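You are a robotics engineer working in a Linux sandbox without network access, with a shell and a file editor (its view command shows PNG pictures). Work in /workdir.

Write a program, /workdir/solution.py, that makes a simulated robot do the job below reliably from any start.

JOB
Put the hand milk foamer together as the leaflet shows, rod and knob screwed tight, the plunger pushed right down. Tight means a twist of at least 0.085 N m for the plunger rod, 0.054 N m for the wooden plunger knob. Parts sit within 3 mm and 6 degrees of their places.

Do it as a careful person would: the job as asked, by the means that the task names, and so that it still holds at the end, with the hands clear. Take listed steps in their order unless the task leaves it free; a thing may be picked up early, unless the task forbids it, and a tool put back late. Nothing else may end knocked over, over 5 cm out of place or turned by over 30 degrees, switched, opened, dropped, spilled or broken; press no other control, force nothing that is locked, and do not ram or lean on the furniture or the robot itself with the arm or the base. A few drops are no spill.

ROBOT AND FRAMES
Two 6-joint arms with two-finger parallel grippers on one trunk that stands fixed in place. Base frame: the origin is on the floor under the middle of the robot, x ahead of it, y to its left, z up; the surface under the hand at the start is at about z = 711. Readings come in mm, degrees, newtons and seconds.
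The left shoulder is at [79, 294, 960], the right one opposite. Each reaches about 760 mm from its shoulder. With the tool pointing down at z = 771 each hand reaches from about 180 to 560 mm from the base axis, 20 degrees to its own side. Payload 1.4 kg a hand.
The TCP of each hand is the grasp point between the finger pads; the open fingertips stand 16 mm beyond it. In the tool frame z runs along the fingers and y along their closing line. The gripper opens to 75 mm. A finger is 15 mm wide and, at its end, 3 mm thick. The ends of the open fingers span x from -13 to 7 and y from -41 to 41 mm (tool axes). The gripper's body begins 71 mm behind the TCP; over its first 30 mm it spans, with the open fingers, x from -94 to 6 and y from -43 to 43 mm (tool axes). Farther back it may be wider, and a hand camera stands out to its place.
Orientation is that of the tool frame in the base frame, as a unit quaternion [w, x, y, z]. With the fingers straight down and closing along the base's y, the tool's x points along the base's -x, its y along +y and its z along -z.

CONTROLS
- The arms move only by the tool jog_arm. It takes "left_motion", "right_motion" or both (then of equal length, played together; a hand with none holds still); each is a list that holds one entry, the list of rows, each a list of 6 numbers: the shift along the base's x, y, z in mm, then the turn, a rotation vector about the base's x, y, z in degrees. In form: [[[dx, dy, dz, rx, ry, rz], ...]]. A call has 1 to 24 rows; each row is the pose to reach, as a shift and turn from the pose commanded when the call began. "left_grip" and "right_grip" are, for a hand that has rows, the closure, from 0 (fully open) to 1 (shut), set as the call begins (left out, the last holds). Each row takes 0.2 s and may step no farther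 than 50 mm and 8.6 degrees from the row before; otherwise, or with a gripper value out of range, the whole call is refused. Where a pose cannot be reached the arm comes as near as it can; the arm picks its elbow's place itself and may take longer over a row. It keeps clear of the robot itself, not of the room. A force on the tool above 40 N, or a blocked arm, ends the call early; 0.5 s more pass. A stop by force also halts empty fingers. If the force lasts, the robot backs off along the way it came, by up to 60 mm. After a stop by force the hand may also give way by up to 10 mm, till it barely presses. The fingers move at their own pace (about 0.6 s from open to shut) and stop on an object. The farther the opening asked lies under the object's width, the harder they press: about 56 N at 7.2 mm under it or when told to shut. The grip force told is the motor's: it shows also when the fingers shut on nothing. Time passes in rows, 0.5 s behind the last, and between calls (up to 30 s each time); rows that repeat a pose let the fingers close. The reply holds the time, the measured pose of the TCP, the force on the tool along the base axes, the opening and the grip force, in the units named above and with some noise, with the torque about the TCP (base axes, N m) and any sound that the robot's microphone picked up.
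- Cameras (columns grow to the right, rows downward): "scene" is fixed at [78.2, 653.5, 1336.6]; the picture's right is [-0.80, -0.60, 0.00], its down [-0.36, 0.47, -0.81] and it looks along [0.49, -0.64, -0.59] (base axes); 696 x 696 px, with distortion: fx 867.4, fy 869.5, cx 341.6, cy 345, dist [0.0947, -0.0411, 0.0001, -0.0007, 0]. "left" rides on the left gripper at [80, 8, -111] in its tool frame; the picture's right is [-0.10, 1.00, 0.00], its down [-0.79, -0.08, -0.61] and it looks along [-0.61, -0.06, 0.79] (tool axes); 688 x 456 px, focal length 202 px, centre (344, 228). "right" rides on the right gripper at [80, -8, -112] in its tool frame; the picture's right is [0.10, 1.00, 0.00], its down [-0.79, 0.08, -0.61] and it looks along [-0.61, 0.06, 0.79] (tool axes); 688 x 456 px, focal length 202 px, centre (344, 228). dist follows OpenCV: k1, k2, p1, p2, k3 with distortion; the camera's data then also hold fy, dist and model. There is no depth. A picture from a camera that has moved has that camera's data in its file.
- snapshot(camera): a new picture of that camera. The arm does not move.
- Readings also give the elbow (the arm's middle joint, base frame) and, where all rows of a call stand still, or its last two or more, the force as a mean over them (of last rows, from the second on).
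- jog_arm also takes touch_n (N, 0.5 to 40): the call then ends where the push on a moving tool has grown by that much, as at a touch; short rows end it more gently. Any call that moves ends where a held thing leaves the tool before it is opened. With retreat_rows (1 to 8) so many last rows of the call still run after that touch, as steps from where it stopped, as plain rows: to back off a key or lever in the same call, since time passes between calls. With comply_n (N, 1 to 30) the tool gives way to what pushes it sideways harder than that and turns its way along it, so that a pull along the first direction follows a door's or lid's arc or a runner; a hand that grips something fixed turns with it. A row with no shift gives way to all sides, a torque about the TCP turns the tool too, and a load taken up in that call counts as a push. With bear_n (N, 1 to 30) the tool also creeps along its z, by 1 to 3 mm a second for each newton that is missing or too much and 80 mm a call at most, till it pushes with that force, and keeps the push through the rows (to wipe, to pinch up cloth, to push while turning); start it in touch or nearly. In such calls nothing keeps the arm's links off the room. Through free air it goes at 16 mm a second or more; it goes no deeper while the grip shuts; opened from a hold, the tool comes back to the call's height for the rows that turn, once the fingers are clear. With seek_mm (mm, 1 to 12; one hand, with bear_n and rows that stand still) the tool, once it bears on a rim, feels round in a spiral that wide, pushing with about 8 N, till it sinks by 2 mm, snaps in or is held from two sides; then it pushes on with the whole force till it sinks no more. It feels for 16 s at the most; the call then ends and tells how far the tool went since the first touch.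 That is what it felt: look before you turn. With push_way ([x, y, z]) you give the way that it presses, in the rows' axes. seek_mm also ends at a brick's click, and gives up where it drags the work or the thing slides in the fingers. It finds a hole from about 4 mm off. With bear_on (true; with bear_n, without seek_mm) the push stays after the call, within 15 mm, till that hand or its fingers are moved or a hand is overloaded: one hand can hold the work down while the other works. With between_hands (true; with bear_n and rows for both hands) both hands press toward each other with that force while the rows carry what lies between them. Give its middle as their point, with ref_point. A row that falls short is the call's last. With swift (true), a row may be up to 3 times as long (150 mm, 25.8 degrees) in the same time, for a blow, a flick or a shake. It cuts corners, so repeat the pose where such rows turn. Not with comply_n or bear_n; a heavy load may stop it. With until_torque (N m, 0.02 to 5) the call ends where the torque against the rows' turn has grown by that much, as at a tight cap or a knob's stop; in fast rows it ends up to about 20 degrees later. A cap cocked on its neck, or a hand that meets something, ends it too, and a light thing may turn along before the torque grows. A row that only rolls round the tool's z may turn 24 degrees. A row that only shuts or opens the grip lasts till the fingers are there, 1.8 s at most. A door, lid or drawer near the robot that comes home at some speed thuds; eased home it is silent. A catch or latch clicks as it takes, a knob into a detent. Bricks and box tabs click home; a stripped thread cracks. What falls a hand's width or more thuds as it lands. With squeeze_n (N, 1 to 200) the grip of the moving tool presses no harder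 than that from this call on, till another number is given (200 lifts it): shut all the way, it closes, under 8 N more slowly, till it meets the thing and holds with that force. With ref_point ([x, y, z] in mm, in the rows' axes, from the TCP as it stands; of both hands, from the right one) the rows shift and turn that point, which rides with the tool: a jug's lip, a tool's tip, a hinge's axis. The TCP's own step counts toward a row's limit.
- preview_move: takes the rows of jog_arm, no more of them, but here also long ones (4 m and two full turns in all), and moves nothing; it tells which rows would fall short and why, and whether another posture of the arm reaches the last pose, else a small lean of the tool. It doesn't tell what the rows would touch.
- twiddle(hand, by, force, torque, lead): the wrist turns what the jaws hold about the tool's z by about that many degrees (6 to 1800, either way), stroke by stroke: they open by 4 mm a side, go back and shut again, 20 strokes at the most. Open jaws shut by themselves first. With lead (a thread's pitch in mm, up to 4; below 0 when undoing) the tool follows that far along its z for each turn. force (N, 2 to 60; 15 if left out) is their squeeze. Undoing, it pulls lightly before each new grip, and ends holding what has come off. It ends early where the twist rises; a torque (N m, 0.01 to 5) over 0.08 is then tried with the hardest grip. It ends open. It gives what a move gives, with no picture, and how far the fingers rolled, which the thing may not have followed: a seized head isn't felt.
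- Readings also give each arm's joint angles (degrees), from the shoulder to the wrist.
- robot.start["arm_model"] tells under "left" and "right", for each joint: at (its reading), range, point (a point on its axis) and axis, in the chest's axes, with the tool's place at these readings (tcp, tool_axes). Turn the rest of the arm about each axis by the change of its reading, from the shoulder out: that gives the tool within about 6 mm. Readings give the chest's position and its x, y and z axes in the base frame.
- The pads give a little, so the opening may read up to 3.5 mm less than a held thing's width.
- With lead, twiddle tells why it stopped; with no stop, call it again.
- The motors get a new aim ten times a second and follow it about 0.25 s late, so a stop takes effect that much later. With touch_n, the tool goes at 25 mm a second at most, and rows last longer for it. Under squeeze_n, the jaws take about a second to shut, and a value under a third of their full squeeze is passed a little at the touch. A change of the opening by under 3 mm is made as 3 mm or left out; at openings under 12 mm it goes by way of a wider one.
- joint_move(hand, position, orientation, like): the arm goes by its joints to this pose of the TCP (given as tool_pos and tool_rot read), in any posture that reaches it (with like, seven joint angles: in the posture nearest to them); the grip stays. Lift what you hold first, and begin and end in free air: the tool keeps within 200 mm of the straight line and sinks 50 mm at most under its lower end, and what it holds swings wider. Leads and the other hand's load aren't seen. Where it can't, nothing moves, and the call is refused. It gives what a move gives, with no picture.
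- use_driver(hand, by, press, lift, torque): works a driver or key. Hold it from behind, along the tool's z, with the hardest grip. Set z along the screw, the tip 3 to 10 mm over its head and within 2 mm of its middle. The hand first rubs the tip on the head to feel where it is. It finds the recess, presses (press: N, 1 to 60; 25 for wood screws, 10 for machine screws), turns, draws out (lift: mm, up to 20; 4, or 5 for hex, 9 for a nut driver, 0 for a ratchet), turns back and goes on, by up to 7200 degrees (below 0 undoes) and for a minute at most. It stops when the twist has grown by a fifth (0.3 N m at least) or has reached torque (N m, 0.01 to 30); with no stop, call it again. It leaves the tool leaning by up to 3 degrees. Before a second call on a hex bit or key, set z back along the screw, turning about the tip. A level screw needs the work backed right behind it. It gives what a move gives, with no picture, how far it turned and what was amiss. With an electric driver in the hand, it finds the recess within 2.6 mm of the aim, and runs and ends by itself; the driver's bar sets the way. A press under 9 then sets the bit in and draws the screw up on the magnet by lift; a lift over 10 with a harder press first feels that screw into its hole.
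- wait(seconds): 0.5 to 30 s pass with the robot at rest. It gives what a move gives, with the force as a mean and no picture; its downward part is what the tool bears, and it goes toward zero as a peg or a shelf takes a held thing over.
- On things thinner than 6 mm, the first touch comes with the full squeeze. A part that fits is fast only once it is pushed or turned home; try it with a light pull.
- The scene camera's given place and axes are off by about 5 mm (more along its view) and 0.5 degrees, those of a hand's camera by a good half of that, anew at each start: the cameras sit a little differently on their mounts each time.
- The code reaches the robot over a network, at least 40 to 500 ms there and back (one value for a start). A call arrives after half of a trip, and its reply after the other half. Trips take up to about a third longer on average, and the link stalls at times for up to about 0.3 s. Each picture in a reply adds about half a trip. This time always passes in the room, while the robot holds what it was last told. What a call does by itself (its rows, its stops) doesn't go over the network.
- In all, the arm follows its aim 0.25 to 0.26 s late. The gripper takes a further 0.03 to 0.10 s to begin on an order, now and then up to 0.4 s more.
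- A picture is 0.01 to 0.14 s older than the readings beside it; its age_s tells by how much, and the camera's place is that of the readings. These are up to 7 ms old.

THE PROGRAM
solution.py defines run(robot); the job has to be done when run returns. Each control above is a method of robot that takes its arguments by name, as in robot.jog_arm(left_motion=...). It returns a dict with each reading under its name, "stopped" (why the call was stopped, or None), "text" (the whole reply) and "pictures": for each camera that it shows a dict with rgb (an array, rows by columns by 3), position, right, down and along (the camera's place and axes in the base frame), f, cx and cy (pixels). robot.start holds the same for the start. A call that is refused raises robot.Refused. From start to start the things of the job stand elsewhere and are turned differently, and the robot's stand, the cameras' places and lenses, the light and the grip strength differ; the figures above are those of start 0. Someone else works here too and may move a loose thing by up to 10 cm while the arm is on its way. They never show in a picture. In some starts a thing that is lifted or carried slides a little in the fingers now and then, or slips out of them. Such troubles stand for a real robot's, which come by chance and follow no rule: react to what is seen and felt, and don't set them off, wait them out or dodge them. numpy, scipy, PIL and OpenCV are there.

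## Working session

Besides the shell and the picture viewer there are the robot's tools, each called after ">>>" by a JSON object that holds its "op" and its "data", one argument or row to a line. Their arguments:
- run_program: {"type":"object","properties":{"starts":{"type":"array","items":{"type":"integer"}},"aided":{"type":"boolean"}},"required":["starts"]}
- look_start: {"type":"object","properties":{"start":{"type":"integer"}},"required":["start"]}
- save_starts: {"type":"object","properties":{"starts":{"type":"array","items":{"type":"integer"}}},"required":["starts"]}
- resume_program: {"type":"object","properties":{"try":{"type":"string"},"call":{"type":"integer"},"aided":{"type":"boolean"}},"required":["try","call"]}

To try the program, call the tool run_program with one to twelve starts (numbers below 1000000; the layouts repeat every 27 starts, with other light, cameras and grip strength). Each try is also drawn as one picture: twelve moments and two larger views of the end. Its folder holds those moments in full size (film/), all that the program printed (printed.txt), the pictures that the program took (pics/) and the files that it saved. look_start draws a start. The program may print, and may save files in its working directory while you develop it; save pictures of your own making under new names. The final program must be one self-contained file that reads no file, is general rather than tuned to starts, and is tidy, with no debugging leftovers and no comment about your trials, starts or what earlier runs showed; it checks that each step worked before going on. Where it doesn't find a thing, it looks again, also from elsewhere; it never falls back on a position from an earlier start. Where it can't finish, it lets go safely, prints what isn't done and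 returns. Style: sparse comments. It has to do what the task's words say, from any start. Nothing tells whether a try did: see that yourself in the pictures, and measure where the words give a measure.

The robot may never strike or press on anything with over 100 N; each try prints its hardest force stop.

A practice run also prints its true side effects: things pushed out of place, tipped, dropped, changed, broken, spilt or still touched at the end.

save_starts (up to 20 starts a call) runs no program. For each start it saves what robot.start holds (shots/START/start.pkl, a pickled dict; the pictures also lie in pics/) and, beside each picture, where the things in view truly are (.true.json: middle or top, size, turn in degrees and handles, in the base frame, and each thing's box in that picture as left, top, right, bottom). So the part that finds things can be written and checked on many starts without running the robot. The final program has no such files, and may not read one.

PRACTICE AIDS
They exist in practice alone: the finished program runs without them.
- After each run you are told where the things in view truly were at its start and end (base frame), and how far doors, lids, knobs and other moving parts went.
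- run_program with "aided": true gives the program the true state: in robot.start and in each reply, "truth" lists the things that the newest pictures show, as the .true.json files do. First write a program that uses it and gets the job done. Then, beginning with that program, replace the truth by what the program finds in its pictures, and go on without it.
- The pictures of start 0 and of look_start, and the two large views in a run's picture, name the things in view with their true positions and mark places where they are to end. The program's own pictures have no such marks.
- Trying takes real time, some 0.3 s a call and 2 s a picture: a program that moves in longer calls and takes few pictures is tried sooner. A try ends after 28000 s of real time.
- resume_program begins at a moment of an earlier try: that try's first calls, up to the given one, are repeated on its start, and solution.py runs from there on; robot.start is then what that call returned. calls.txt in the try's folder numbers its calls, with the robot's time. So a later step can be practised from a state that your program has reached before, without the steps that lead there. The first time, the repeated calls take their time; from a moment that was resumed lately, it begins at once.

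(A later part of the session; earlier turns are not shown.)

>>> {"op": "run_program", "data": {
  "starts": [1,3,5,6,9,11,14,25,19],
  "aided": true
}}

```text
start 1: the program ran to its end; ended at 1194 s after 618 calls; force stops 0; side effects: none; picture: runs/033_start1/film.png
truly, at the start (base frame, mm): copper beaker holder middle [614.0, 17.0, 758.0], turned 145.0 degrees; foamer beaker middle [614.0, 177.0, 768.0], turned -34.0 degrees; plunger foot plate middle [496.0, 32.0, 729.0], turned 47.0 degrees; black mesh disc middle [504.0, -105.0, 735.0], turned -95.0 degrees; blue spacer middle [483.0, 118.0, 716.0], turned -5.0 degrees; red mesh disc middle [495.0, -197.0, 735.0], turned -95.0 degrees; copper foamer lid middle [510.0, 221.0, 724.0], turned -148.0 degrees; plunger rod middle [618.0, -87.0, 783.0], turned -79.0 degrees; wooden plunger knob middle [512.0, -292.0, 723.0], turned -7.0 degrees
truly, at the end (base frame, mm): copper beaker holder middle [461.0, -384.0, 758.0], turned 94.0 degrees; foamer beaker middle [463.0, -402.0, 774.0], turned -126.0 degrees; plunger foot plate middle [503.0, -262.0, 729.0], turned -52.0 degrees; black mesh disc middle [504.0, -262.0, 722.0], turned 117.0 degrees; blue spacer middle [504.0, -262.0, 730.0], turned -84.0 degrees; red mesh disc middle [466.0, 11.0, 713.0], turned -42.0 degrees; copper foamer lid middle [510.0, 221.0, 724.0], turned -148.0 degrees; plunger rod middle [618.0, -87.0, 783.0], turned -79.0 degrees; wooden plunger knob middle [600.0, -306.0, 723.0], turned -9.0 degrees; disc rest middle [499.0, -152.0, 726.0], turned -96.0 degrees; pebble middle [624.0, -242.0, 798.0], turned 42.0 degrees; pebble middle [638.0, -260.0, 797.0], turned -70.0 degrees; pebble middle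 [624.0, -219.0, 798.0], turned -61.0 degrees; pebble middle [660.0, -268.0, 797.0], turned -75.0 degrees; bamboo plant middle [680.0, -237.0, 1018.0], turned -80.0 degrees; pebble middle [638.0, -200.0, 797.0], turned -4.0 degrees
FAILED the red disc on the stud: the red disc cannot be brought to its place
real 1432 sim 1193.8 calls 618

start 3: the program ran to its end; ended at 1105 s after 678 calls; force stops 0; side effects: none; picture: runs/033_start3/film.png
truly, at the start (base frame, mm): copper beaker holder middle [519.0, 171.0, 758.0], turned 2.0 degrees; foamer beaker middle [549.0, 261.0, 768.0], turned -101.0 degrees; plunger foot plate middle [416.0, 205.0, 729.0], turned 17.0 degrees; black mesh disc middle [430.0, 84.0, 735.0], turned -91.0 degrees; blue spacer middle [518.0, 339.0, 716.0], turned -106.0 degrees; red mesh disc middle [429.0, -8.0, 735.0], turned -91.0 degrees; copper foamer lid middle [453.0, 300.0, 724.0], turned -82.0 degrees; plunger rod middle [553.0, 60.0, 783.0], turned -56.0 degrees; wooden plunger knob middle [440.0, -135.0, 723.0], turned -33.0 degrees; disc rest middle [429.0, 38.0, 726.0], turned -91.0 degrees; rod stand middle [553.0, 60.0, 722.0], turned -56.0 degrees; pebble middle [588.0, -110.0, 797.0], turned -70.0 degrees; pebble middle [588.0, -50.0, 797.0], turned -4.0 degrees; pebble middle [574.0, -92.0, 798.0], turned 42.0 degrees; pebble middle [574.0, -68.0, 798.0], turned -61.0 degrees
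truly, at the end (base frame, mm): copper beaker holder middle [517.0, 171.0, 758.0], turned 0.0 degrees; foamer beaker middle [500.0, 170.0, 773.0], turned 166.0 degrees; black mesh disc middle [500.0, 171.0, 732.0], turned -70.0 degrees; red mesh disc middle [501.0, 169.0, 747.0], turned 53.0 degrees; copper foamer lid middle [500.0, 169.0, 836.0], turned -179.0 degrees; plunger rod middle [500.0, 170.0, 816.0], turned 0.0 degrees; wooden plunger knob middle [500.0, 170.0, 887.0], turned 4.0 degrees; pebble middle [588.0, -110.0, 797.0], turned -70.0 degrees; pebble middle [574.0, -92.0, 798.0], turned 42.0 degrees; disc rest middle [429.0, 38.0, 726.0], turned -91.0 degrees; pebble middle [610.0, -117.0, 797.0], turned -75.0 degrees
ALL DONE
real 1913 sim 1105.0 calls 678

start 5: the program ran to its end; ended at 1294 s after 646 calls; force stops 0; side effects: none; picture: runs/033_start5/film.png
truly, at the start (base frame, mm): copper beaker holder middle [556.0, 39.0, 758.0], turned 90.0 degrees; foamer beaker middle [601.0, 218.0, 768.0], turned 103.0 degrees; plunger foot plate middle [447.0, 138.0, 729.0], turned 93.0 degrees; black mesh disc middle [445.0, 26.0, 735.0], turned -83.0 degrees; blue spacer middle [534.0, 124.0, 716.0], turned -84.0 degrees; red mesh disc middle [457.0, -65.0, 735.0], turned -83.0 degrees; copper foamer lid middle [477.0, 236.0, 724.0], turned 22.0 degrees; plunger rod middle [581.0, -60.0, 783.0], turned -89.0 degrees; wooden plunger knob middle [422.0, -247.0, 723.0], turned 105.0 degrees; disc rest middle [451.0, -19.0, 726.0], turned -83.0 degrees; pebble middle [574.0, -192.0, 798.0], turned 42.0 degrees; bamboo plant middle [630.0, -187.0, 1018.0], turned -80.0 degrees; pebble middle [588.0, -210.0, 797.0],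 turned -70.0 degrees; rod stand middle [581.0, -60.0, 722.0], turned -89.0 degrees; pebble middle [610.0, -218.0, 797.0], turned -75.0 degrees; pebble middle [632.0, -150.0, 798.0], turned -73.0 degrees
truly, at the end (base frame, mm): copper beaker holder middle [424.0, -345.0, 758.0], turned 50.0 degrees; foamer beaker middle [413.0, -357.0, 773.0], turned 39.0 degrees; red mesh disc middle [412.0, -357.0, 747.0], turned 40.0 degrees; copper foamer lid middle [413.0, -357.0, 836.0], turned -91.0 degrees; plunger rod middle [412.0, -358.0, 816.0], turned -58.0 degrees; wooden plunger knob middle [412.0, -358.0, 887.0], turned 131.0 degrees; pebble middle [610.0, -218.0, 797.0], turned -75.0 degrees; bamboo plant middle [630.0, -187.0, 1018.0], turned -80.0 degrees; pebble middle [646.0, -192.0, 798.0], turned 54.0 degrees
ALL DONE
real 2157 sim 1294.1 calls 646

start 6: the program ran to its end; ended at 1905 s after 1062 calls; force stops 0; side effects: none; picture: runs/033_start6/film.png
truly, at the start (base frame, mm): copper beaker holder middle [602.0, 150.0, 758.0], turned -3.0 degrees; foamer beaker middle [617.0, 248.0, 768.0], turned 63.0 degrees; plunger foot plate middle [493.0, 240.0, 729.0], turned -19.0 degrees; black mesh disc middle [494.0, 83.0, 735.0], turned -91.0 degrees; blue spacer middle [507.0, 176.0, 716.0], turned -126.0 degrees; red mesh disc middle [492.0, -9.0, 735.0], turned -91.0 degrees; copper foamer lid middle [479.0, 364.0, 724.0], turned 165.0 degrees; plunger rod middle [604.0, 65.0, 783.0], turned -110.0 degrees; wooden plunger knob middle [497.0, -192.0, 723.0], turned -112.0 degrees; disc rest middle [493.0, 37.0, 726.0], turned -91.0 degrees; rod stand middle [604.0, 65.0, 722.0], turned -110.0 degrees; pebble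 middle [638.0, -50.0, 797.0], turned -4.0 degrees; pebble middle [624.0, -69.0, 798.0], turned -61.0 degrees; pebble middle [660.0, -43.0, 798.0], turned -12.0 degrees; pebble middle [638.0, -110.0, 797.0], turned -70.0 degrees
truly, at the end (base frame, mm): copper beaker holder middle [479.0, -96.0, 758.0], turned -55.0 degrees; foamer beaker middle [469.0, -81.0, 774.0], turned 24.0 degrees; black mesh disc middle [469.0, -80.0, 732.0], turned -47.0 degrees; red mesh disc middle [469.0, -80.0, 747.0], turned -20.0 degrees; copper foamer lid middle [470.0, -81.0, 836.0], turned 106.0 degrees; plunger rod middle [469.0, -81.0, 816.0], turned -134.0 degrees; wooden plunger knob middle [469.0, -81.0, 887.0], turned -147.0 degrees
ALL DONE
real 3191 sim 1904.8 calls 1062

start 9: the program ran to its end; ended at 1115 s after 661 calls; force stops 0; side effects: none; picture: runs/033_start9/film.png
truly, at the start (base frame, mm): copper beaker holder middle [560.0, 89.0, 758.0], turned -57.0 degrees; foamer beaker middle [597.0, 217.0, 768.0], turned -173.0 degrees; plunger foot plate middle [450.0, 76.0, 729.0], turned 5.0 degrees; black mesh disc middle [456.0, -78.0, 735.0], turned -90.0 degrees; blue spacer middle [397.0, 166.0, 716.0], turned -34.0 degrees; red mesh disc middle [456.0, -170.0, 735.0], turned -90.0 degrees; copper foamer lid middle [474.0, 223.0, 724.0], turned -80.0 degrees; plunger rod middle [585.0, -61.0, 783.0], turned -91.0 degrees; wooden plunger knob middle [450.0, -349.0, 723.0], turned 130.0 degrees; disc rest middle [456.0, -124.0, 726.0], turned -90.0 degrees; pebble middle [574.0, -169.0, 798.0], turned -61.0 degrees; pebble middle [574.0, -192.0, 798.0], turned 42.0 degrees; pebble middle [588.0, -150.0, 797.0], turned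 -4.0 degrees; bamboo plant middle [630.0, -187.0, 1018.0], turned -80.0 degrees; pebble middle [610.0, -143.0, 798.0], turned -12.0 degrees; pebble middle [588.0, -210.0, 797.0], turned -70.0 degrees
truly, at the end (base frame, mm): copper beaker holder middle [409.0, -13.0, 758.0], turned -112.0 degrees; foamer beaker middle [416.0, 2.0, 774.0], turned 133.0 degrees; black mesh disc middle [417.0, 2.0, 732.0], turned -1.0 degrees; red mesh disc middle [416.0, 2.0, 747.0], turned -14.0 degrees; copper foamer lid middle [417.0, 2.0, 836.0], turned -114.0 degrees; plunger rod middle [417.0, 2.0, 816.0], turned 35.0 degrees; wooden plunger knob middle [417.0, 2.0, 887.0], turned -107.0 degrees; pebble middle [574.0, -192.0, 798.0], turned 42.0 degrees; pebble middle [588.0, -210.0, 797.0], turned -70.0 degrees; disc rest middle [456.0, -125.0, 726.0], turned -90.0 degrees; pebble middle [574.0, -169.0, 798.0], turned -61.0 degrees; pebble middle [610.0, -218.0, 797.0], turned -75.0 degrees; bamboo plant middle [630.0, -187.0, 1018.0], turned -80.0 degrees; pebble middle [588.0, -150.0, 797.0], turned -4.0 degrees; pebble middle [632.0, -210.0, 798.0], turned -47.0 degrees; pebble middle [610.0, -143.0, 798.0], turned -12.0 degrees
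ALL DONE
real 2017 sim 1114.7 calls 661

start 11: the program ran to its end; ended at 1265 s after 768 calls; force stops 0; side effects: none; picture: runs/033_start11/film.png
truly, at the start (base frame, mm): copper beaker holder middle [542.0, 257.0, 758.0], turned -151.0 degrees; foamer beaker middle [654.0, 352.0, 768.0], turned -11.0 degrees; plunger foot plate middle [605.0, 144.0, 729.0], turned 164.0 degrees; black mesh disc middle [484.0, 62.0, 735.0], turned -91.0 degrees; blue spacer middle [486.0, 161.0, 716.0], turned -50.0 degrees; red mesh disc middle [483.0, -30.0, 735.0], turned -91.0 degrees; copper foamer lid middle [534.0, 366.0, 724.0], turned -169.0 degrees; plunger rod middle [584.0, 41.0, 783.0], turned -93.0 degrees; wooden plunger knob middle [497.0, -169.0, 723.0], turned 122.0 degrees; disc rest middle [484.0, 16.0, 726.0], turned -91.0 degrees; rod stand middle [584.0, 41.0, 722.0], turned -93.0 degrees; pebble middle [638.0, -110.0, 797.0], turned -70.0 degrees; pebble middle [624.0, -92.0, 798.0], turned 42.0 degrees; pebble middle [660.0, -118.0, 797.0], turned -75.0 degrees
truly, at the end (base frame, mm): copper beaker holder middle [471.0, 244.0, 758.0], turned -76.0 degrees; foamer beaker middle [466.0, 261.0, 774.0], turned -60.0 degrees; red mesh disc middle [467.0, 261.0, 747.0], turned -135.0 degrees; copper foamer lid middle [467.0, 261.0, 836.0], turned 160.0 degrees; plunger rod middle [466.0, 261.0, 816.0], turned -104.0 degrees; wooden plunger knob middle [466.0, 261.0, 887.0], turned -115.0 degrees
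ALL DONE
real 2168 sim 1264.9 calls 768

start 14: the program ran to its end; ended at 1201 s after 725 calls; force stops 0; side effects: none; picture: runs/033_start14/film.png
truly, at the start (base frame, mm): copper beaker holder middle [563.0, -23.0, 758.0], turned -176.0 degrees; foamer beaker middle [445.0, 202.0, 768.0], turned 57.0 degrees; plunger foot plate middle [441.0, 41.0, 729.0], turned 85.0 degrees; black mesh disc middle [426.0, -94.0, 735.0], turned -92.0 degrees; blue spacer middle [558.0, 200.0, 716.0], turned -3.0 degrees; red mesh disc middle [423.0, -186.0, 735.0], turned -92.0 degrees; copper foamer lid middle [558.0, 101.0, 724.0], turned 174.0 degrees; plunger rod middle [561.0, -109.0, 783.0], turned -87.0 degrees; wooden plunger knob middle [478.0, -310.0, 723.0], turned 108.0 degrees; disc rest middle [424.0, -140.0, 726.0], turned -92.0 degrees; pebble middle [574.0, -219.0, 798.0], turned -61.0 degrees; pebble middle [574.0, -242.0, 798.0], turned 42.0 degrees; pebble middle [588.0, -200.0, 797.0], turned -4.0 degrees; bamboo plant middle [630.0, -237.0, 1018.0], turned -80.0 degrees; pebble middle [588.0, -260.0, 797.0], turned -70.0 degrees; pebble middle [610.0, -193.0, 798.0], turned -12.0 degrees
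truly, at the end (base frame, mm): copper beaker holder middle [413.0, -389.0, 758.0], turned 92.0 degrees; foamer beaker middle [413.0, -406.0, 774.0], turned -35.0 degrees; plunger foot plate middle [412.0, -406.0, 739.0], turned -142.0 degrees; black mesh disc middle [412.0, -406.0, 732.0], turned -46.0 degrees; blue spacer middle [413.0, -406.0, 740.0], turned 141.0 degrees; red mesh disc middle [413.0, -406.0, 747.0], turned -50.0 degrees; copper foamer lid middle [413.0, -405.0, 836.0], turned 101.0 degrees; plunger rod middle [412.0, -406.0, 816.0], turned -8.0 degrees; wooden plunger knob middle [412.0, -406.0, 887.0], turned 174.0 degrees; pebble middle [574.0, -242.0, 798.0], turned 42.0 degrees; pebble middle [588.0, -260.0, 797.0], turned -70.0 degrees; pebble middle [574.0, -219.0, 798.0], turned -61.0 degrees; disc rest middle [425.0, -140.0, 726.0], turned -92.0 degrees; pebble middle [610.0, -268.0, 797.0], turned -75.0 degrees; bamboo plant middle [630.0, -237.0, 1018.0], turned -80.0 degrees; pebble middle [588.0, -200.0, 797.0], turned -4.0 degrees
ALL DONE
real 2092 sim 1201.1 calls 725

start 25: the program ran to its end; ended at 1541 s after 778 calls; force stops 0; side effects: none; picture: runs/033_start25/film.png
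truly, at the start (base frame, mm): copper beaker holder middle [614.0, 87.0, 758.0], turned 176.0 degrees; foamer beaker middle [644.0, 207.0, 768.0], turned 20.0 degrees; plunger foot plate middle [493.0, 164.0, 729.0], turned 94.0 degrees; black mesh disc middle [510.0, 20.0, 735.0], turned -97.0 degrees; blue spacer middle [523.0, 96.0, 716.0], turned 126.0 degrees; red mesh disc middle [499.0, -71.0, 735.0], turned -97.0 degrees; copper foamer lid middle [511.0, 276.0, 724.0], turned 50.0 degrees; plunger rod middle [618.0, -4.0, 783.0], turned -97.0 degrees; wooden plunger knob middle [495.0, -149.0, 723.0], turned -162.0 degrees; disc rest middle [504.0, -26.0, 726.0], turned -97.0 degrees
truly, at the end (base frame, mm): copper beaker holder middle [456.0, -310.0, 758.0], turned 122.0 degrees; foamer beaker middle [464.0, -324.0, 774.0], turned -56.0 degrees; black mesh disc middle [463.0, -324.0, 732.0], turned -89.0 degrees; red mesh disc middle [464.0, -325.0, 747.0], turned -29.0 degrees; copper foamer lid middle [464.0, -324.0, 836.0], turned 50.0 degrees; plunger rod middle [464.0, -324.0, 816.0], turned -10.0 degrees; wooden plunger knob middle [464.0, -324.0, 887.0], turned -163.0 degrees; pebble middle [624.0, -142.0, 798.0], turned 42.0 degrees; pebble middle [638.0, -160.0, 797.0], turned -70.0 degrees
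ALL DONE
real 2546 sim 1540.5 calls 778

start 19: the program ran to its end; ended at 1084 s after 625 calls; force stops 0; side effects: none; picture: runs/033_start19/film.png
truly, at the start (base frame, mm): copper beaker holder middle [576.0, 56.0, 758.0], turned -16.0 degrees; foamer beaker middle [572.0, 219.0, 768.0], turned 118.0 degrees; plunger foot plate middle [441.0, 99.0, 729.0], turned -90.0 degrees; black mesh disc middle [456.0, -52.0, 735.0], turned -86.0 degrees; blue spacer middle [384.0, -168.0, 716.0], turned 138.0 degrees; red mesh disc middle [462.0, -143.0, 735.0], turned -86.0 degrees; copper foamer lid middle [471.0, 196.0, 724.0], turned 79.0 degrees; plunger rod middle [549.0, -36.0, 783.0], turned -112.0 degrees; wooden plunger knob middle [395.0, -219.0, 723.0], turned -106.0 degrees; disc rest middle [459.0, -97.0, 726.0], turned -86.0 degrees; pebble middle [574.0, -192.0, 798.0], turned 42.0 degrees; pebble middle [588.0, -150.0, 797.0], turned -4.0 degrees; bamboo plant middle [630.0, -187.0, 1018.0], turned -80.0 degrees; pebble middle [588.0, -210.0, 797.0], turned -70.0 degrees; pebble middle [610.0, -143.0, 798.0], turned -12.0 degrees; rod stand middle [549.0, -36.0, 722.0], turned -112.0 degrees
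truly, at the end (base frame, mm): copper beaker holder middle [430.0, 261.0, 758.0], turned 11.0 degrees; foamer beaker middle [412.0, 258.0, 774.0], turned 118.0 degrees; red mesh disc middle [412.0, 257.0, 747.0], turned 9.0 degrees; copper foamer lid middle [412.0, 258.0, 836.0], turned 65.0 degrees; plunger rod middle [412.0, 257.0, 816.0], turned 23.0 degrees; wooden plunger knob middle [412.0, 257.0, 887.0], turned 24.0 degrees; bamboo plant middle [630.0, -187.0, 1018.0], turned -80.0 degrees; disc rest middle [458.0, -97.0, 726.0], turned -86.0 degrees; pebble middle [588.0, -150.0, 797.0], turned -4.0 degrees; pebble middle [610.0, -143.0, 798.0], turned -12.0 degrees; pebble middle [646.0, -192.0, 798.0], turned 54.0 degrees; pebble middle [632.0, -150.0, 798.0], turned -73.0 degrees; pebble middle [646.0, -169.0, 797.0], turned 15.0 degrees
ALL DONE
real 1885 sim 1084.0 calls 625
```

```bash
cd /workdir; cp -r src src_r33; python3 dev/cond.py 33 | cut -c1-300
```

```text
# 1 sv15 32:hol.r45 >(463,-401,711) 61:bea.l45 >(582,2,711) 90:bea.r45 p1 z5 m79| 126:pla.r30 >(467,-268,711) 148:bla.r30 p6 z9 m75| 
  [250] JUMP spacer (1,1,-2) 12° s49 now (486,125,733) t12 @(484,120,735)
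   250:spa.r45 TILT12 BR252:0/12 
  Setback: the spacer does not go on the plate
   BR285:0/12 
  Setback: the spacer does not go on the plate
   BR303:0/9 p4 z14 m92| 332:red.r0 >(463,11,711) 358:red.r15 >(461,9,711) 384:red.r15 >(463,11,711) 
  Setback: the red disc cannot be brought to its place
   412:red.r15 >(460,10,711) 434:red.r15 >(460,11,711) 454:red.r15 >(458,11,711) 
  Setback: the red disc cannot be brought to its place
   474:red.r15 >(458,11,711) 499:red.r15 >(460,12,711) 526:red.r15 >(464,15,711) 
  Setback: the red disc cannot be brought to its place
   553:red.r15 >(468,12,711) 581:red.r15 >(465,12,711) 606:red.r15 >(466,11,711) 
  Setback: the red disc cannot be brought to its place
  FAILED the red disc on the stud: the red disc cannot be brought to its place
# 11 sv4 27:hol.l0 >(471,260,711) 51:bea.l45 p1 z5 m79| 91:pla.l45 >(464,-226,711) 115:bla.r30 
  [129] JUMP plate (1,-6,0) 0° s51 now (461,-235,711) t0 @(461,-233,711)
   p1 z9 m90| 138:spa.r45 p1 z14 m90| 170:red.r15 p2 z24 m89| 209:rod.r45 C.24/.63[28] p1 z35 m91| ~210,r,0 
  [348] JUMP plate (-1,-5,0) 0° s33 now (453,-242,711) t0 @(453,-238,711)
   ~90,r,20 
  [368] JUMP plate (-3,-7,0) 0° s42 now (450,-247,711) t0 @(451,-244,711)
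   .16r111 
  Setback: the plate has crept to the edge of the table
  [381] JUMP plate (7,-6,0) 0° s42 now (451,-254,711) t0 @(454,-251,711)
   394:pla.r15 >(464,-297,711) 
  Setback: there was no room to turn the rod
   ~210,r,0 ~80,r,20 .18r108 .13r107 440:pla.r15 m25 >(463,-116,711) 468:pla.l45 m22 p1 z5 m-| 517:lid.l15 p2 z73 m96| 581:kno.l45 C.45/.20[21] C.36/.19[21] C.00/.60[55] p3 z130 m96| ~210,l,0 
  [743] JUMP holder (-1,-6,0) 0° s47 now (465,260,711) t0 @(467,261,711)
  [753] JUMP holder (-1,-6,0) 0° s43 now (464,261,711) t0 @(467,261,711)
   .10r350 .10r349 
  ALL DONE
# 14 sv4 27:hol.r30 >(417,-406,711) 55:bea.r45 p1 z5 m82| 100:pla.r15 >(419,-282,711) 123:bla.r0 
  [186] JUMP plate (-1,8,0) 0° s58 now (421,-272,711) t0 @(420,-275,711)
   p4 z9 m81| 196:spa.l15 >(409,1,711) 
  [213] LOCATE spacer True 1 (402,71,711) s0 m0 @(403,69,711)
  Setback: the spacer is not where it was
   230:spa.r0 p1 z14 m91| 258:red.r0 p1 z24 m89| 284:rod.r30 
  [297] JUMP plate (6,1,0) 0° s50 now (426,-272,711) t0 @(425,-274,714)t3
  [309] JUMP plate (7,1,0) 0° s48 now (434,-271,711) t0 @(434,-272,711)t3
   C.14/.56[31] p1 z35 m83| ~210,r,0 ~50,r,20 .14r146 .21r145 
  [470] JUMP plate (2,-4,0) 0° s41 now (435,-272,711) t0 @(436,-273,711)
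   .16r136 482:pla.r15 p1 z5 m48| 520:lid.r45 p1 z73 m76| 565:kno.r15 C.00/.83[60] p1 z130 m93| ~210,r,0 
  [631] JUMP holder (2,-6,0) 0° s47 now (415,-405,711) t0 @(414,-406,711)
  [651] JUMP holder (1,-5,0) 0° s46 now (413,-405,711) t0 @(414,-406,711)
   .10r182 .13r182 
  ALL DONE
# 19 sv3 24:hol.l45 >(415,257,711) 51:bea.l15 p1 z5 m64| 81:bla.l30 p1 z9 m96| 118:spa.l30 p1 z14 m91| 151:red.r30 p1 z24 m97| 179:rod.r30 C.51/.22[11] C.17/.65[28] 
  [228] JUMP plate (-5,-6,0) 0° s51 now (428,97,711) t0 @(429,96,711)
   p2 z35 m88| ~210,l,0 ~40,l,20 .08r349 .16r348 .14r347 .10r339 406:pla.l15 p1 z5 m-| 434:lid.l0 p1 z73 m90| 468:kno.l45 C.00/.59[59] p1 z130 m99| ~210,l,0 .09r2 .09r1 
  ALL DONE
# 25 sv6 29:hol.r45 >(467,-324,711) 61:bea.l45 >(466,98,711) 88:bea.r30 p1 z5 m75| 120:pla.r45 >(464,-214,711) 140:bla.r30 p1 z9 m98| 166:spa.r45 p1 z14 m71| 202:red.r15 p4 z24 m94| 
  [266] JUMP stand (-3,-3,0) 0° s51 now (616,-6,711) t0 @(618,-4,711)
   273:rod.r45 
  [299] JUMP plate (5,1,0) 0° s52 now (473,-211,711) t0 @(472,-212,711)t1
   C.24/.54[31] p1 z35 m85| ~210,r,0 
  [322] JUMP plate (6,1,0) 0° s38 now (486,-208,711) t0 @(484,-208,711)
  [412] JUMP plate (4,2,0) 0° s33 now (502,-196,711) t0 @(500,-197,711)
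  [422] JUMP plate (5,2,0) 0° s33 now (506,-194,711) t0 @(504,-194,711)
  [430] JUMP plate (3,3,0) 0° s32 now (508,-190,711) t0 @(505,-189,711)
   ~30,r,20 .12r225 .15r213 .20r212 .11r211 
  [482] JUMP plate (0,4,0) 0° s49 now (513,-180,711) t0 @(512,-181,711)
   .17r209 494:pla.r30 m38 p1 z5 m-| 531:lid.l0 >(474,138,711) 555:lid.r45 p1 z73 m75| 
  [584] JUMP knob (-1,4,0) 0° s58 now (494,-144,711) t0 @(494,-145,711)
   598:kno.r15 C.38/.01[21] C.00/.78[57] p2 z130 m96| ~210,r,0 
  [694] JUMP holder (3,-5,0) 0° s47 now (466,-323,711) t0 @(466,-325,711)
   .11r207 .14r207 
  ALL DONE
# 3 sv2 30:bea.l15 p1 z5 m74| 72:bla.r45 p3 z9 m100| 139:spa.l0 p1 z14 m86| 165:red.l30 p1 z24 m97| 192:rod.l30 
  [195] JUMP rod (4,-1,-11) 0° s45 now (413,203,753) t1 @(410,203,753)t2
   C.53/.12[11] C.45/.11[11] C.25/.63[32] p3 z35 m77| ~210,l,0 ~50,l,20 .19r277 .16r268 .14r265 410:pla.l30 p1 z5 m-| 459:lid.l15 p1 z73 m93| 492:kno.l30 C.07/.58[57] p1 z130 m99| ~190,l,15 .09r5 .12r4 
  ALL DONE
# 5 sv8 25:hol.r45 >(413,-359,711) 55:bea.l30 >(545,33,711) 87:bea.r30 p1 z5 m80| 128:bla.l0 
  [143] JUMP plate (3,7,0) 0° s51 now (448,151,711) t0 @(450,145,711)
   p1 z9 m99| 152:spa.l0 p1 z14 m100| 184:red.l30 p1 z24 m95| 212:rod.l45 C.19/.65[28] p1 z35 m89| ~210,l,0 ~80,l,20 .12r180 
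  [375] JUMP plate (-4,-3,0) 0° s44 now (432,159,711) t0 @(435,153,711)
   .08r178 
  [385] JUMP plate (-6,-6,0) 0° s50 now (427,153,711) t0 @(428,147,711)
   .15r168 403:pla.r30 p1 z5 m-| 
  [428] LOCATE lid True 1 (458,178,711) s0 m11 @(459,173,711)
  Setback: the lid is not where it was
   446:lid.r45 p1 z73 m76| 480:kno.r0 C.00/.54[58] p1 z130 m100| ~210,r,0 .12r189 .11r189 
  ALL DONE
# 6 sv4 24:hol.l45 >(472,-87,711) 52:bea.l30 
  [77] JUMP holder (-3,4,0) 0° s33 now (470,-81,711) t0 @(469,-82,711)
   p1 z5 m61| 93:pla.l0 >(468,264,711) 120:bla.l15 p6 z9 m83| 244:spa.l0 p1 z14 m82| 271:red.l30 p1 z24 m93| 303:rod.l45 
  [304] STOP stopped in row 8 (left hand): the held thing left the tool; the commanded pose is now the measured 
  Setback: the left hand was stopped on its way
  Setback: the rod slipped out of the fingers
  [318] LOCATE rod True 6 (563,159,711) s52 m82 @(562,158,711)
   327:rod.l30 C.59/.04[11] C.41/.01[11] C.44/.11[11] C.48/.22[11] C.51/.08[11] C.49/.17[11] C.47/.25[11] C.57/.11[11] C.49/.23[11] C.56/.14[11] C.52/.13[11] C.48/.28[11] C.49/.18[11] C.60/.09[11] 
  Setback: the rod does not go on the plate
  [582] JUMP rod (-12,9,-12) 9° s48 now (457,275,750) t9 @(464,268,751)t8
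   C.29/.69[27] p15 z35 m83| ~210,l,0 ~60,l,20 .17r260 
  [750] JUMP plate (-1,-6,0) 0° s46 now (467,269,711) t0 @(467,267,711)
   .16r256 
  [760] JUMP plate (-1,-10,0) 0° s43 now (466,259,711) t0 @(466,258,711)
   .22r255 774:pla.l45 
  [778] LOCATE holder False 1 (470,-82,711) s6 m- @(469,-82,711)
  Setback: the holder is not where it was
  [793] LOCATE holder True 6 (470,-81,711) s6 m- @(469,-82,711)
   p1 z5 m-| 844:lid.l45 p1 z73 m58| 886:kno.r30 C.47/.60[57] p1 z130 m100| ~190,r,15 .08r347 .11r347 
  ALL DONE
# 9 sv10 31:hol.l30 >(417,1,711) 57:bea.l30 p1 z5 m73| 93:pla.l45 >(413,-241,711) 118:bla.r30 p1 z9 m99| 153:spa.r30 p1 z14 m80| 180:red.r0 p1 z24 m97| 207:rod.r45 C.26/.55[30] p1 z35 m73| ~210,r,0 ~60,r,20 .21r246 .26r244 .18r234 409:pla.r30 m44 p1 z5 m-| 452:lid.l15 p1 z73 m92| 486:kno.r30 C.00/.6
  ALL DONE
```

```bash
cd /workdir && ls && wc -l src/*
```

```text
dev
pics
runs
shots
solution.py
src
src_ctx4
src_ctx6
src_r33
start0
view
  351 src/a_geometry.py
  248 src/b_vision.py
  256 src/c_arm.py
  304 src/d_world.py
  196 src/e_finder.py
  300 src/f_handling.py
  241 src/g_job.py
 1896 total
```

```bash
cd /workdir && cat src/g_job*
```

```text
# ---------------------------------------------------------------- the job

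# What goes on what: the heights of the target's mouth and of the seat, the play at the mouth and in the seat.
Fit = collections.namedtuple('Fit', 'target mouth seat play slack')
FITS = {
    'beaker': Fit('holder', 40, 5, 1.6, 0.8),
    'black disc': Fit('plate', 37, 8.7, 1.1, 0.12),
    'spacer': Fit('plate', 37, 13.7, 1.1, 0.12),
    'red disc': Fit('plate', 37, 23.7, 1.1, 0.12),
    'rod': Fit('plate', 37, 35, 1.1, 0.1),
    'plate': Fit('beaker', 115, 5, 1.6, 1.0),
    'lid': Fit('rod', 133, 73.3, 1.1, 0.25),
    'knob': Fit('rod', 133, 130, 1.1, 0.05),
}
# The turn that runs a thread down, with some to spare, and the part's height when it is home.
THREADS = {'rod': (2400, 29), 'knob': (2300, 125)}
REACH = {0: 440, 15: 490, 30: 550, 45: 610}


class Job:
    def __init__(self, robot):
        self.world = World(robot)
        self.finder = Finder(self.world)
        self.hands = Hands(self.world, self.finder)
        self.turned, self.knob_press = {'rod': 0, 'knob': 0}, 18

    def free_spots(self, body):
        """Places on the table where a thing fits, its present one first, and the gap that each leaves round it."""
        w, edge = self.world, max(body.shape.radius, 20) + 5
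        spots = box_points(np.arange(w.front + edge, w.back - edge, 8), np.arange(w.left_end - edge, -430, -6), [TABLE])
        spots = np.vstack([[*body.point()[:2], TABLE], spots])
        gap = w.gaps(body, spots)
        gap[0] *= not self.overhangs(body, 3)
        return spots, gap

    def overhangs(self, body, by=9):
        x, y, _ = body.point()
        return body.shape.radius - min(x - self.world.front, self.world.left_end - y) > by

    @staticmethod
    def best_spots(spots, merit):
        chosen = []
        while len(chosen) < 12 and merit.max() > -np.inf:
            chosen.append(Errand(spots[merit.argmax()], (0, 22), []))
            merit = np.where(norm(spots - chosen[-1].goal, axis=1) > 35, merit, -np.inf)
        return chosen

    def shoulder_distances(self, spots):
        return np.array([norm((spots - arm.shoulder)[:, :2], axis=1) for arm in self.world.arms])

    def work_spots(self, body, guests, later, stay):
        """Where to build on a thing: under a hand that can turn there, within reach of the guests that go on it, and
        not in the way to these or to the things taken later. stay is the merit of leaving it where it is."""
        w = self.world
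        spots, gap = self.free_spots(body)
        far = self.shoulder_distances(spots)
        near, height = far.min(0), 120 if body is w['holder'] else 40
        merit = np.minimum(gap, 45) / 3 - np.maximum(near - 400, 0) / 6 - np.maximum(330 - near, 0) / 6
        merit[0] += stay
        merit[(gap < 8) | (near > 470)] = -np.inf
        for shape, T in w.fixtures.values():
            room = np.min([shape.distance(carry(inverse(T), spots + h * UP)) for h in (200, 330)], 0)
            merit -= np.maximum(130 - room, 0) / 2
        if body is not w['holder']:
            merit -= np.maximum(150 - norm(spots - w['holder'].point(), axis=1), 0) / 6
            merit -= 14 * (self.shoulder_distances(w['holder'].point()[None])[far.argmin(0), 0] > 610)
        keep = np.flatnonzero(merit > -np.inf)
        hand = np.vstack([PALM_SKIN[::2], *both_fingers(FINGER_SKIN[::3], 60)])
        for name in guests + later:
            best = np.full(len(keep), -25.0)
            for way in self.hands.ways(w[name])[:60] if w[name].root().known else ():
                X = carry(way.pose, hand)
                room = np.maximum(norm(X[:, None, :2] - spots[keep, :2], axis=2) - body.shape.radius,
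                                  X[:, 2:] - TABLE - height).min(0)
                stretch = np.clip(far[w.arms.index(way.arm), keep] - REACH[way.pitch] + 60, 0, 60) * (name in guests)
                best = np.maximum(best, way.merit - 1.2 * np.maximum(25 - room, 0) - stretch / 4)
            merit[keep] += best
        return self.best_spots(spots, merit)

    def relay_spots(self, body):
        spots, gap = self.free_spots(body)
        merit = np.minimum(gap, 50) - self.shoulder_distances(spots).max(0) / 2
        return self.best_spots(spots, np.where(gap > 10, merit, -np.inf))

    def station(self, name, guests, later, stay=12):
        """Puts a thing where it can be built on."""
        body, hands = self.world[name], self.hands
        self.finder.find(body)
        spots = self.work_spots(body, guests, later, stay)
        if not spots:
            raise Trouble(f'there is no room to build on the {name}')
        if not hands.held and norm(spots[0].goal - body.point()) < 5:
            return
        spots += self.relay_spots(body)
        if not hands.held:
            hands.take(body, spots)
        hands.set_down(spots)
        if self.shoulder_distances(body.point()[None]).min() > 475:
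            raise Trouble(f'the {name} is still too far away')

    def fetch(self, body, errand):
        """Brings a thing over its goal, by way of the table where no one grip will do."""
        hands = self.hands
        for _ in range(3):
            if not hands.held:
                self.finder.find(body)
                hands.take(body, [errand] + self.relay_spots(body))
            if hands.bring(errand):
                return
            hands.set_down(self.relay_spots(body))
        raise Trouble(f'the {body.name} cannot be brought to its place')

    def fit(self, name):
        w, hands, fit = self.world, self.hands, FITS[name]
        body, target = w[name], w[fit.target]
        self.finder.find(target)
        if body.parent is target:
            return self.finder.confirm_seat(w.left, body)
        if hands.held is body and self.overhangs(target.root()):
            hands.set_down(self.relay_spots(body))
        if hands.held is not body and (hands.held or self.overhangs(target.root())):
            self.station(target.root().name, [name], [], -100)
        mates = [b for b in w.group(target.root()) if b.name != 'handle']
        self.fetch(body, Errand(target.point(fit.mouth), (fit.seat - fit.mouth, 18), mates))
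        arm, above = hands.way.arm, max(2.5, 1.5 - hands.way.low)
        self.finder.confirm(arm, target)
        hands.enter(target, fit)
        if name not in THREADS and hands.lower(target, fit.seat + above + 8 * (name == 'lid'), fit.slack + 0.3) > 8:
            hands.withdraw(target, fit)
        if name == 'lid':
            hands.lower(w['beaker'], 107.3 + above, None)
        body.put(target, frame(fit.seat * UP), [fit.slack, fit.slack, 0.3, 0.15, 0.15, 1])
        hands.let_go()
        target.jolt(1)
        self.finder.confirm_seat(arm, body)

    def reach_round(self, name, low, width):
        """Puts an open hand round a part; first moves the work if no hand can turn it where it stands."""
        part = self.world[name]
        self.finder.find(part)
        sweep = None if self.hands.held or self.overhangs(part.root()) else self.hands.sweep(part, low, width, (0, 15))
        if sweep is None:
            self.station(part.root().name, [], [], -100)
            raise Trouble(f'there was no room to turn the {name}')
        self.hands.go_round(sweep)
        return sweep

    def turn(self, sweep, press, angle):
        part, name = sweep.part, sweep.part.name
        angle, twist = self.hands.stroke(sweep, press, angle)
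        self.turned[name] += angle
        total, home = THREADS[name]
        height = np.interp(self.turned[name], [0, total - 150], [FITS[name].seat, home])
        part.put(part.parent, frame(height * UP), part.play)
        self.finder.confirm(sweep.arm, part)
        if self.overhangs(part.root()):
            raise Trouble(f'the {part.root().name} has crept to the edge of the table')
        return angle, twist

    def run_down(self, sweep):
        name = sweep.part.name
        while self.turned[name] < THREADS[name][0]:
            self.turn(sweep, 7, max(THREADS[name][0] - self.turned[name] + 5, 110))

    def tighten(self, sweep, press, twist):
        """Turns a part, pressed down, till what it is screwed to slips on its base; that slip limits the twist."""
        name, total, met = sweep.part.name, 0, 0
        for count in range(10):
            angle, felt = self.turn(sweep, press + max(count - met - 2, 0) * 0.7, 70)
            total, met = total + angle, met + (felt > twist)
            if met >= 2 and total > 130:
                return
        self.turned[name] = THREADS[name][0] - 400
        raise Trouble(f'the {name} is not tight')

    def screw_rod(self):
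        shaft = self.reach_round('rod', 84, 6.2)
        self.run_down(shaft)
        foot = self.hands.sweep(shaft.part, 14, 14, (-20,))
        if foot:
            self.hands.go_round(foot)
            self.tighten(foot, 28, 0.105)
        else:
            self.tighten(shaft, 18, 0.08)
            self.knob_press = 22

    def screw_knob(self):
        sweep = self.reach_round('knob', 5, 26.7)
        self.run_down(sweep)
        self.tighten(sweep, self.knob_press, 0.075)
        self.hands.open_and_rise(sweep.arm, opened(sweep.width))
        self.finder.confirm_seat(sweep.arm, sweep.part)

    def leave(self):
        if self.hands.held:
            self.hands.set_down(self.relay_spots(self.hands.held))
        for arm in self.world.arms:
            self.world.park(arm)

    def steps(self):
        stack = ['black disc', 'spacer', 'red disc', 'rod']
        return [
            ('finding the parts', self.finder.survey),
            ('setting out the holder', self.station, 'holder', ['beaker', 'lid', 'knob'], ['plate'] + stack),
            ('the beaker in the holder', self.fit, 'beaker'),
            ('setting out the foot plate', self.station, 'plate', stack, []),
            *((f'the {name} on the stud', self.fit, name) for name in stack),
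            ('screwing the rod tight', self.screw_rod),
            ('the plunger in the beaker', self.fit, 'plate'),
            ('the lid over the rod', self.fit, 'lid'),
            ('the knob on the rod', self.fit, 'knob'),
            ('screwing the knob tight', self.screw_knob),
        ]

    def attempt(self, step, *args):
        """Tries a step several times. Gives what went wrong last, or None if it worked."""
        troubles = []
        while len(troubles) < 9 and (len(troubles) < 4 or len(set(troubles[-4:])) > 1):
            try:
                if self.hands.held:
                    self.hands.check_grip(0.5)
                return step(*args)
            except (Trouble, self.world.robot.Refused) as error:
                troubles.append(str(error))
                print('Setback:', error)
        return troubles[-1]


def run(robot):
    job = Job(robot)
    steps = job.steps()
    for number, (_, step, *args) in enumerate(steps):
        trouble = job.attempt(step, *args)
        if trouble:
            print(f'Giving up: {trouble}. Not done:', '; '.join(label for label, *_ in steps[number:]))
            break
    else:
        print('The foamer is put together.')
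    if job.attempt(job.leave):
        print('The hands could not be taken clear.')
```

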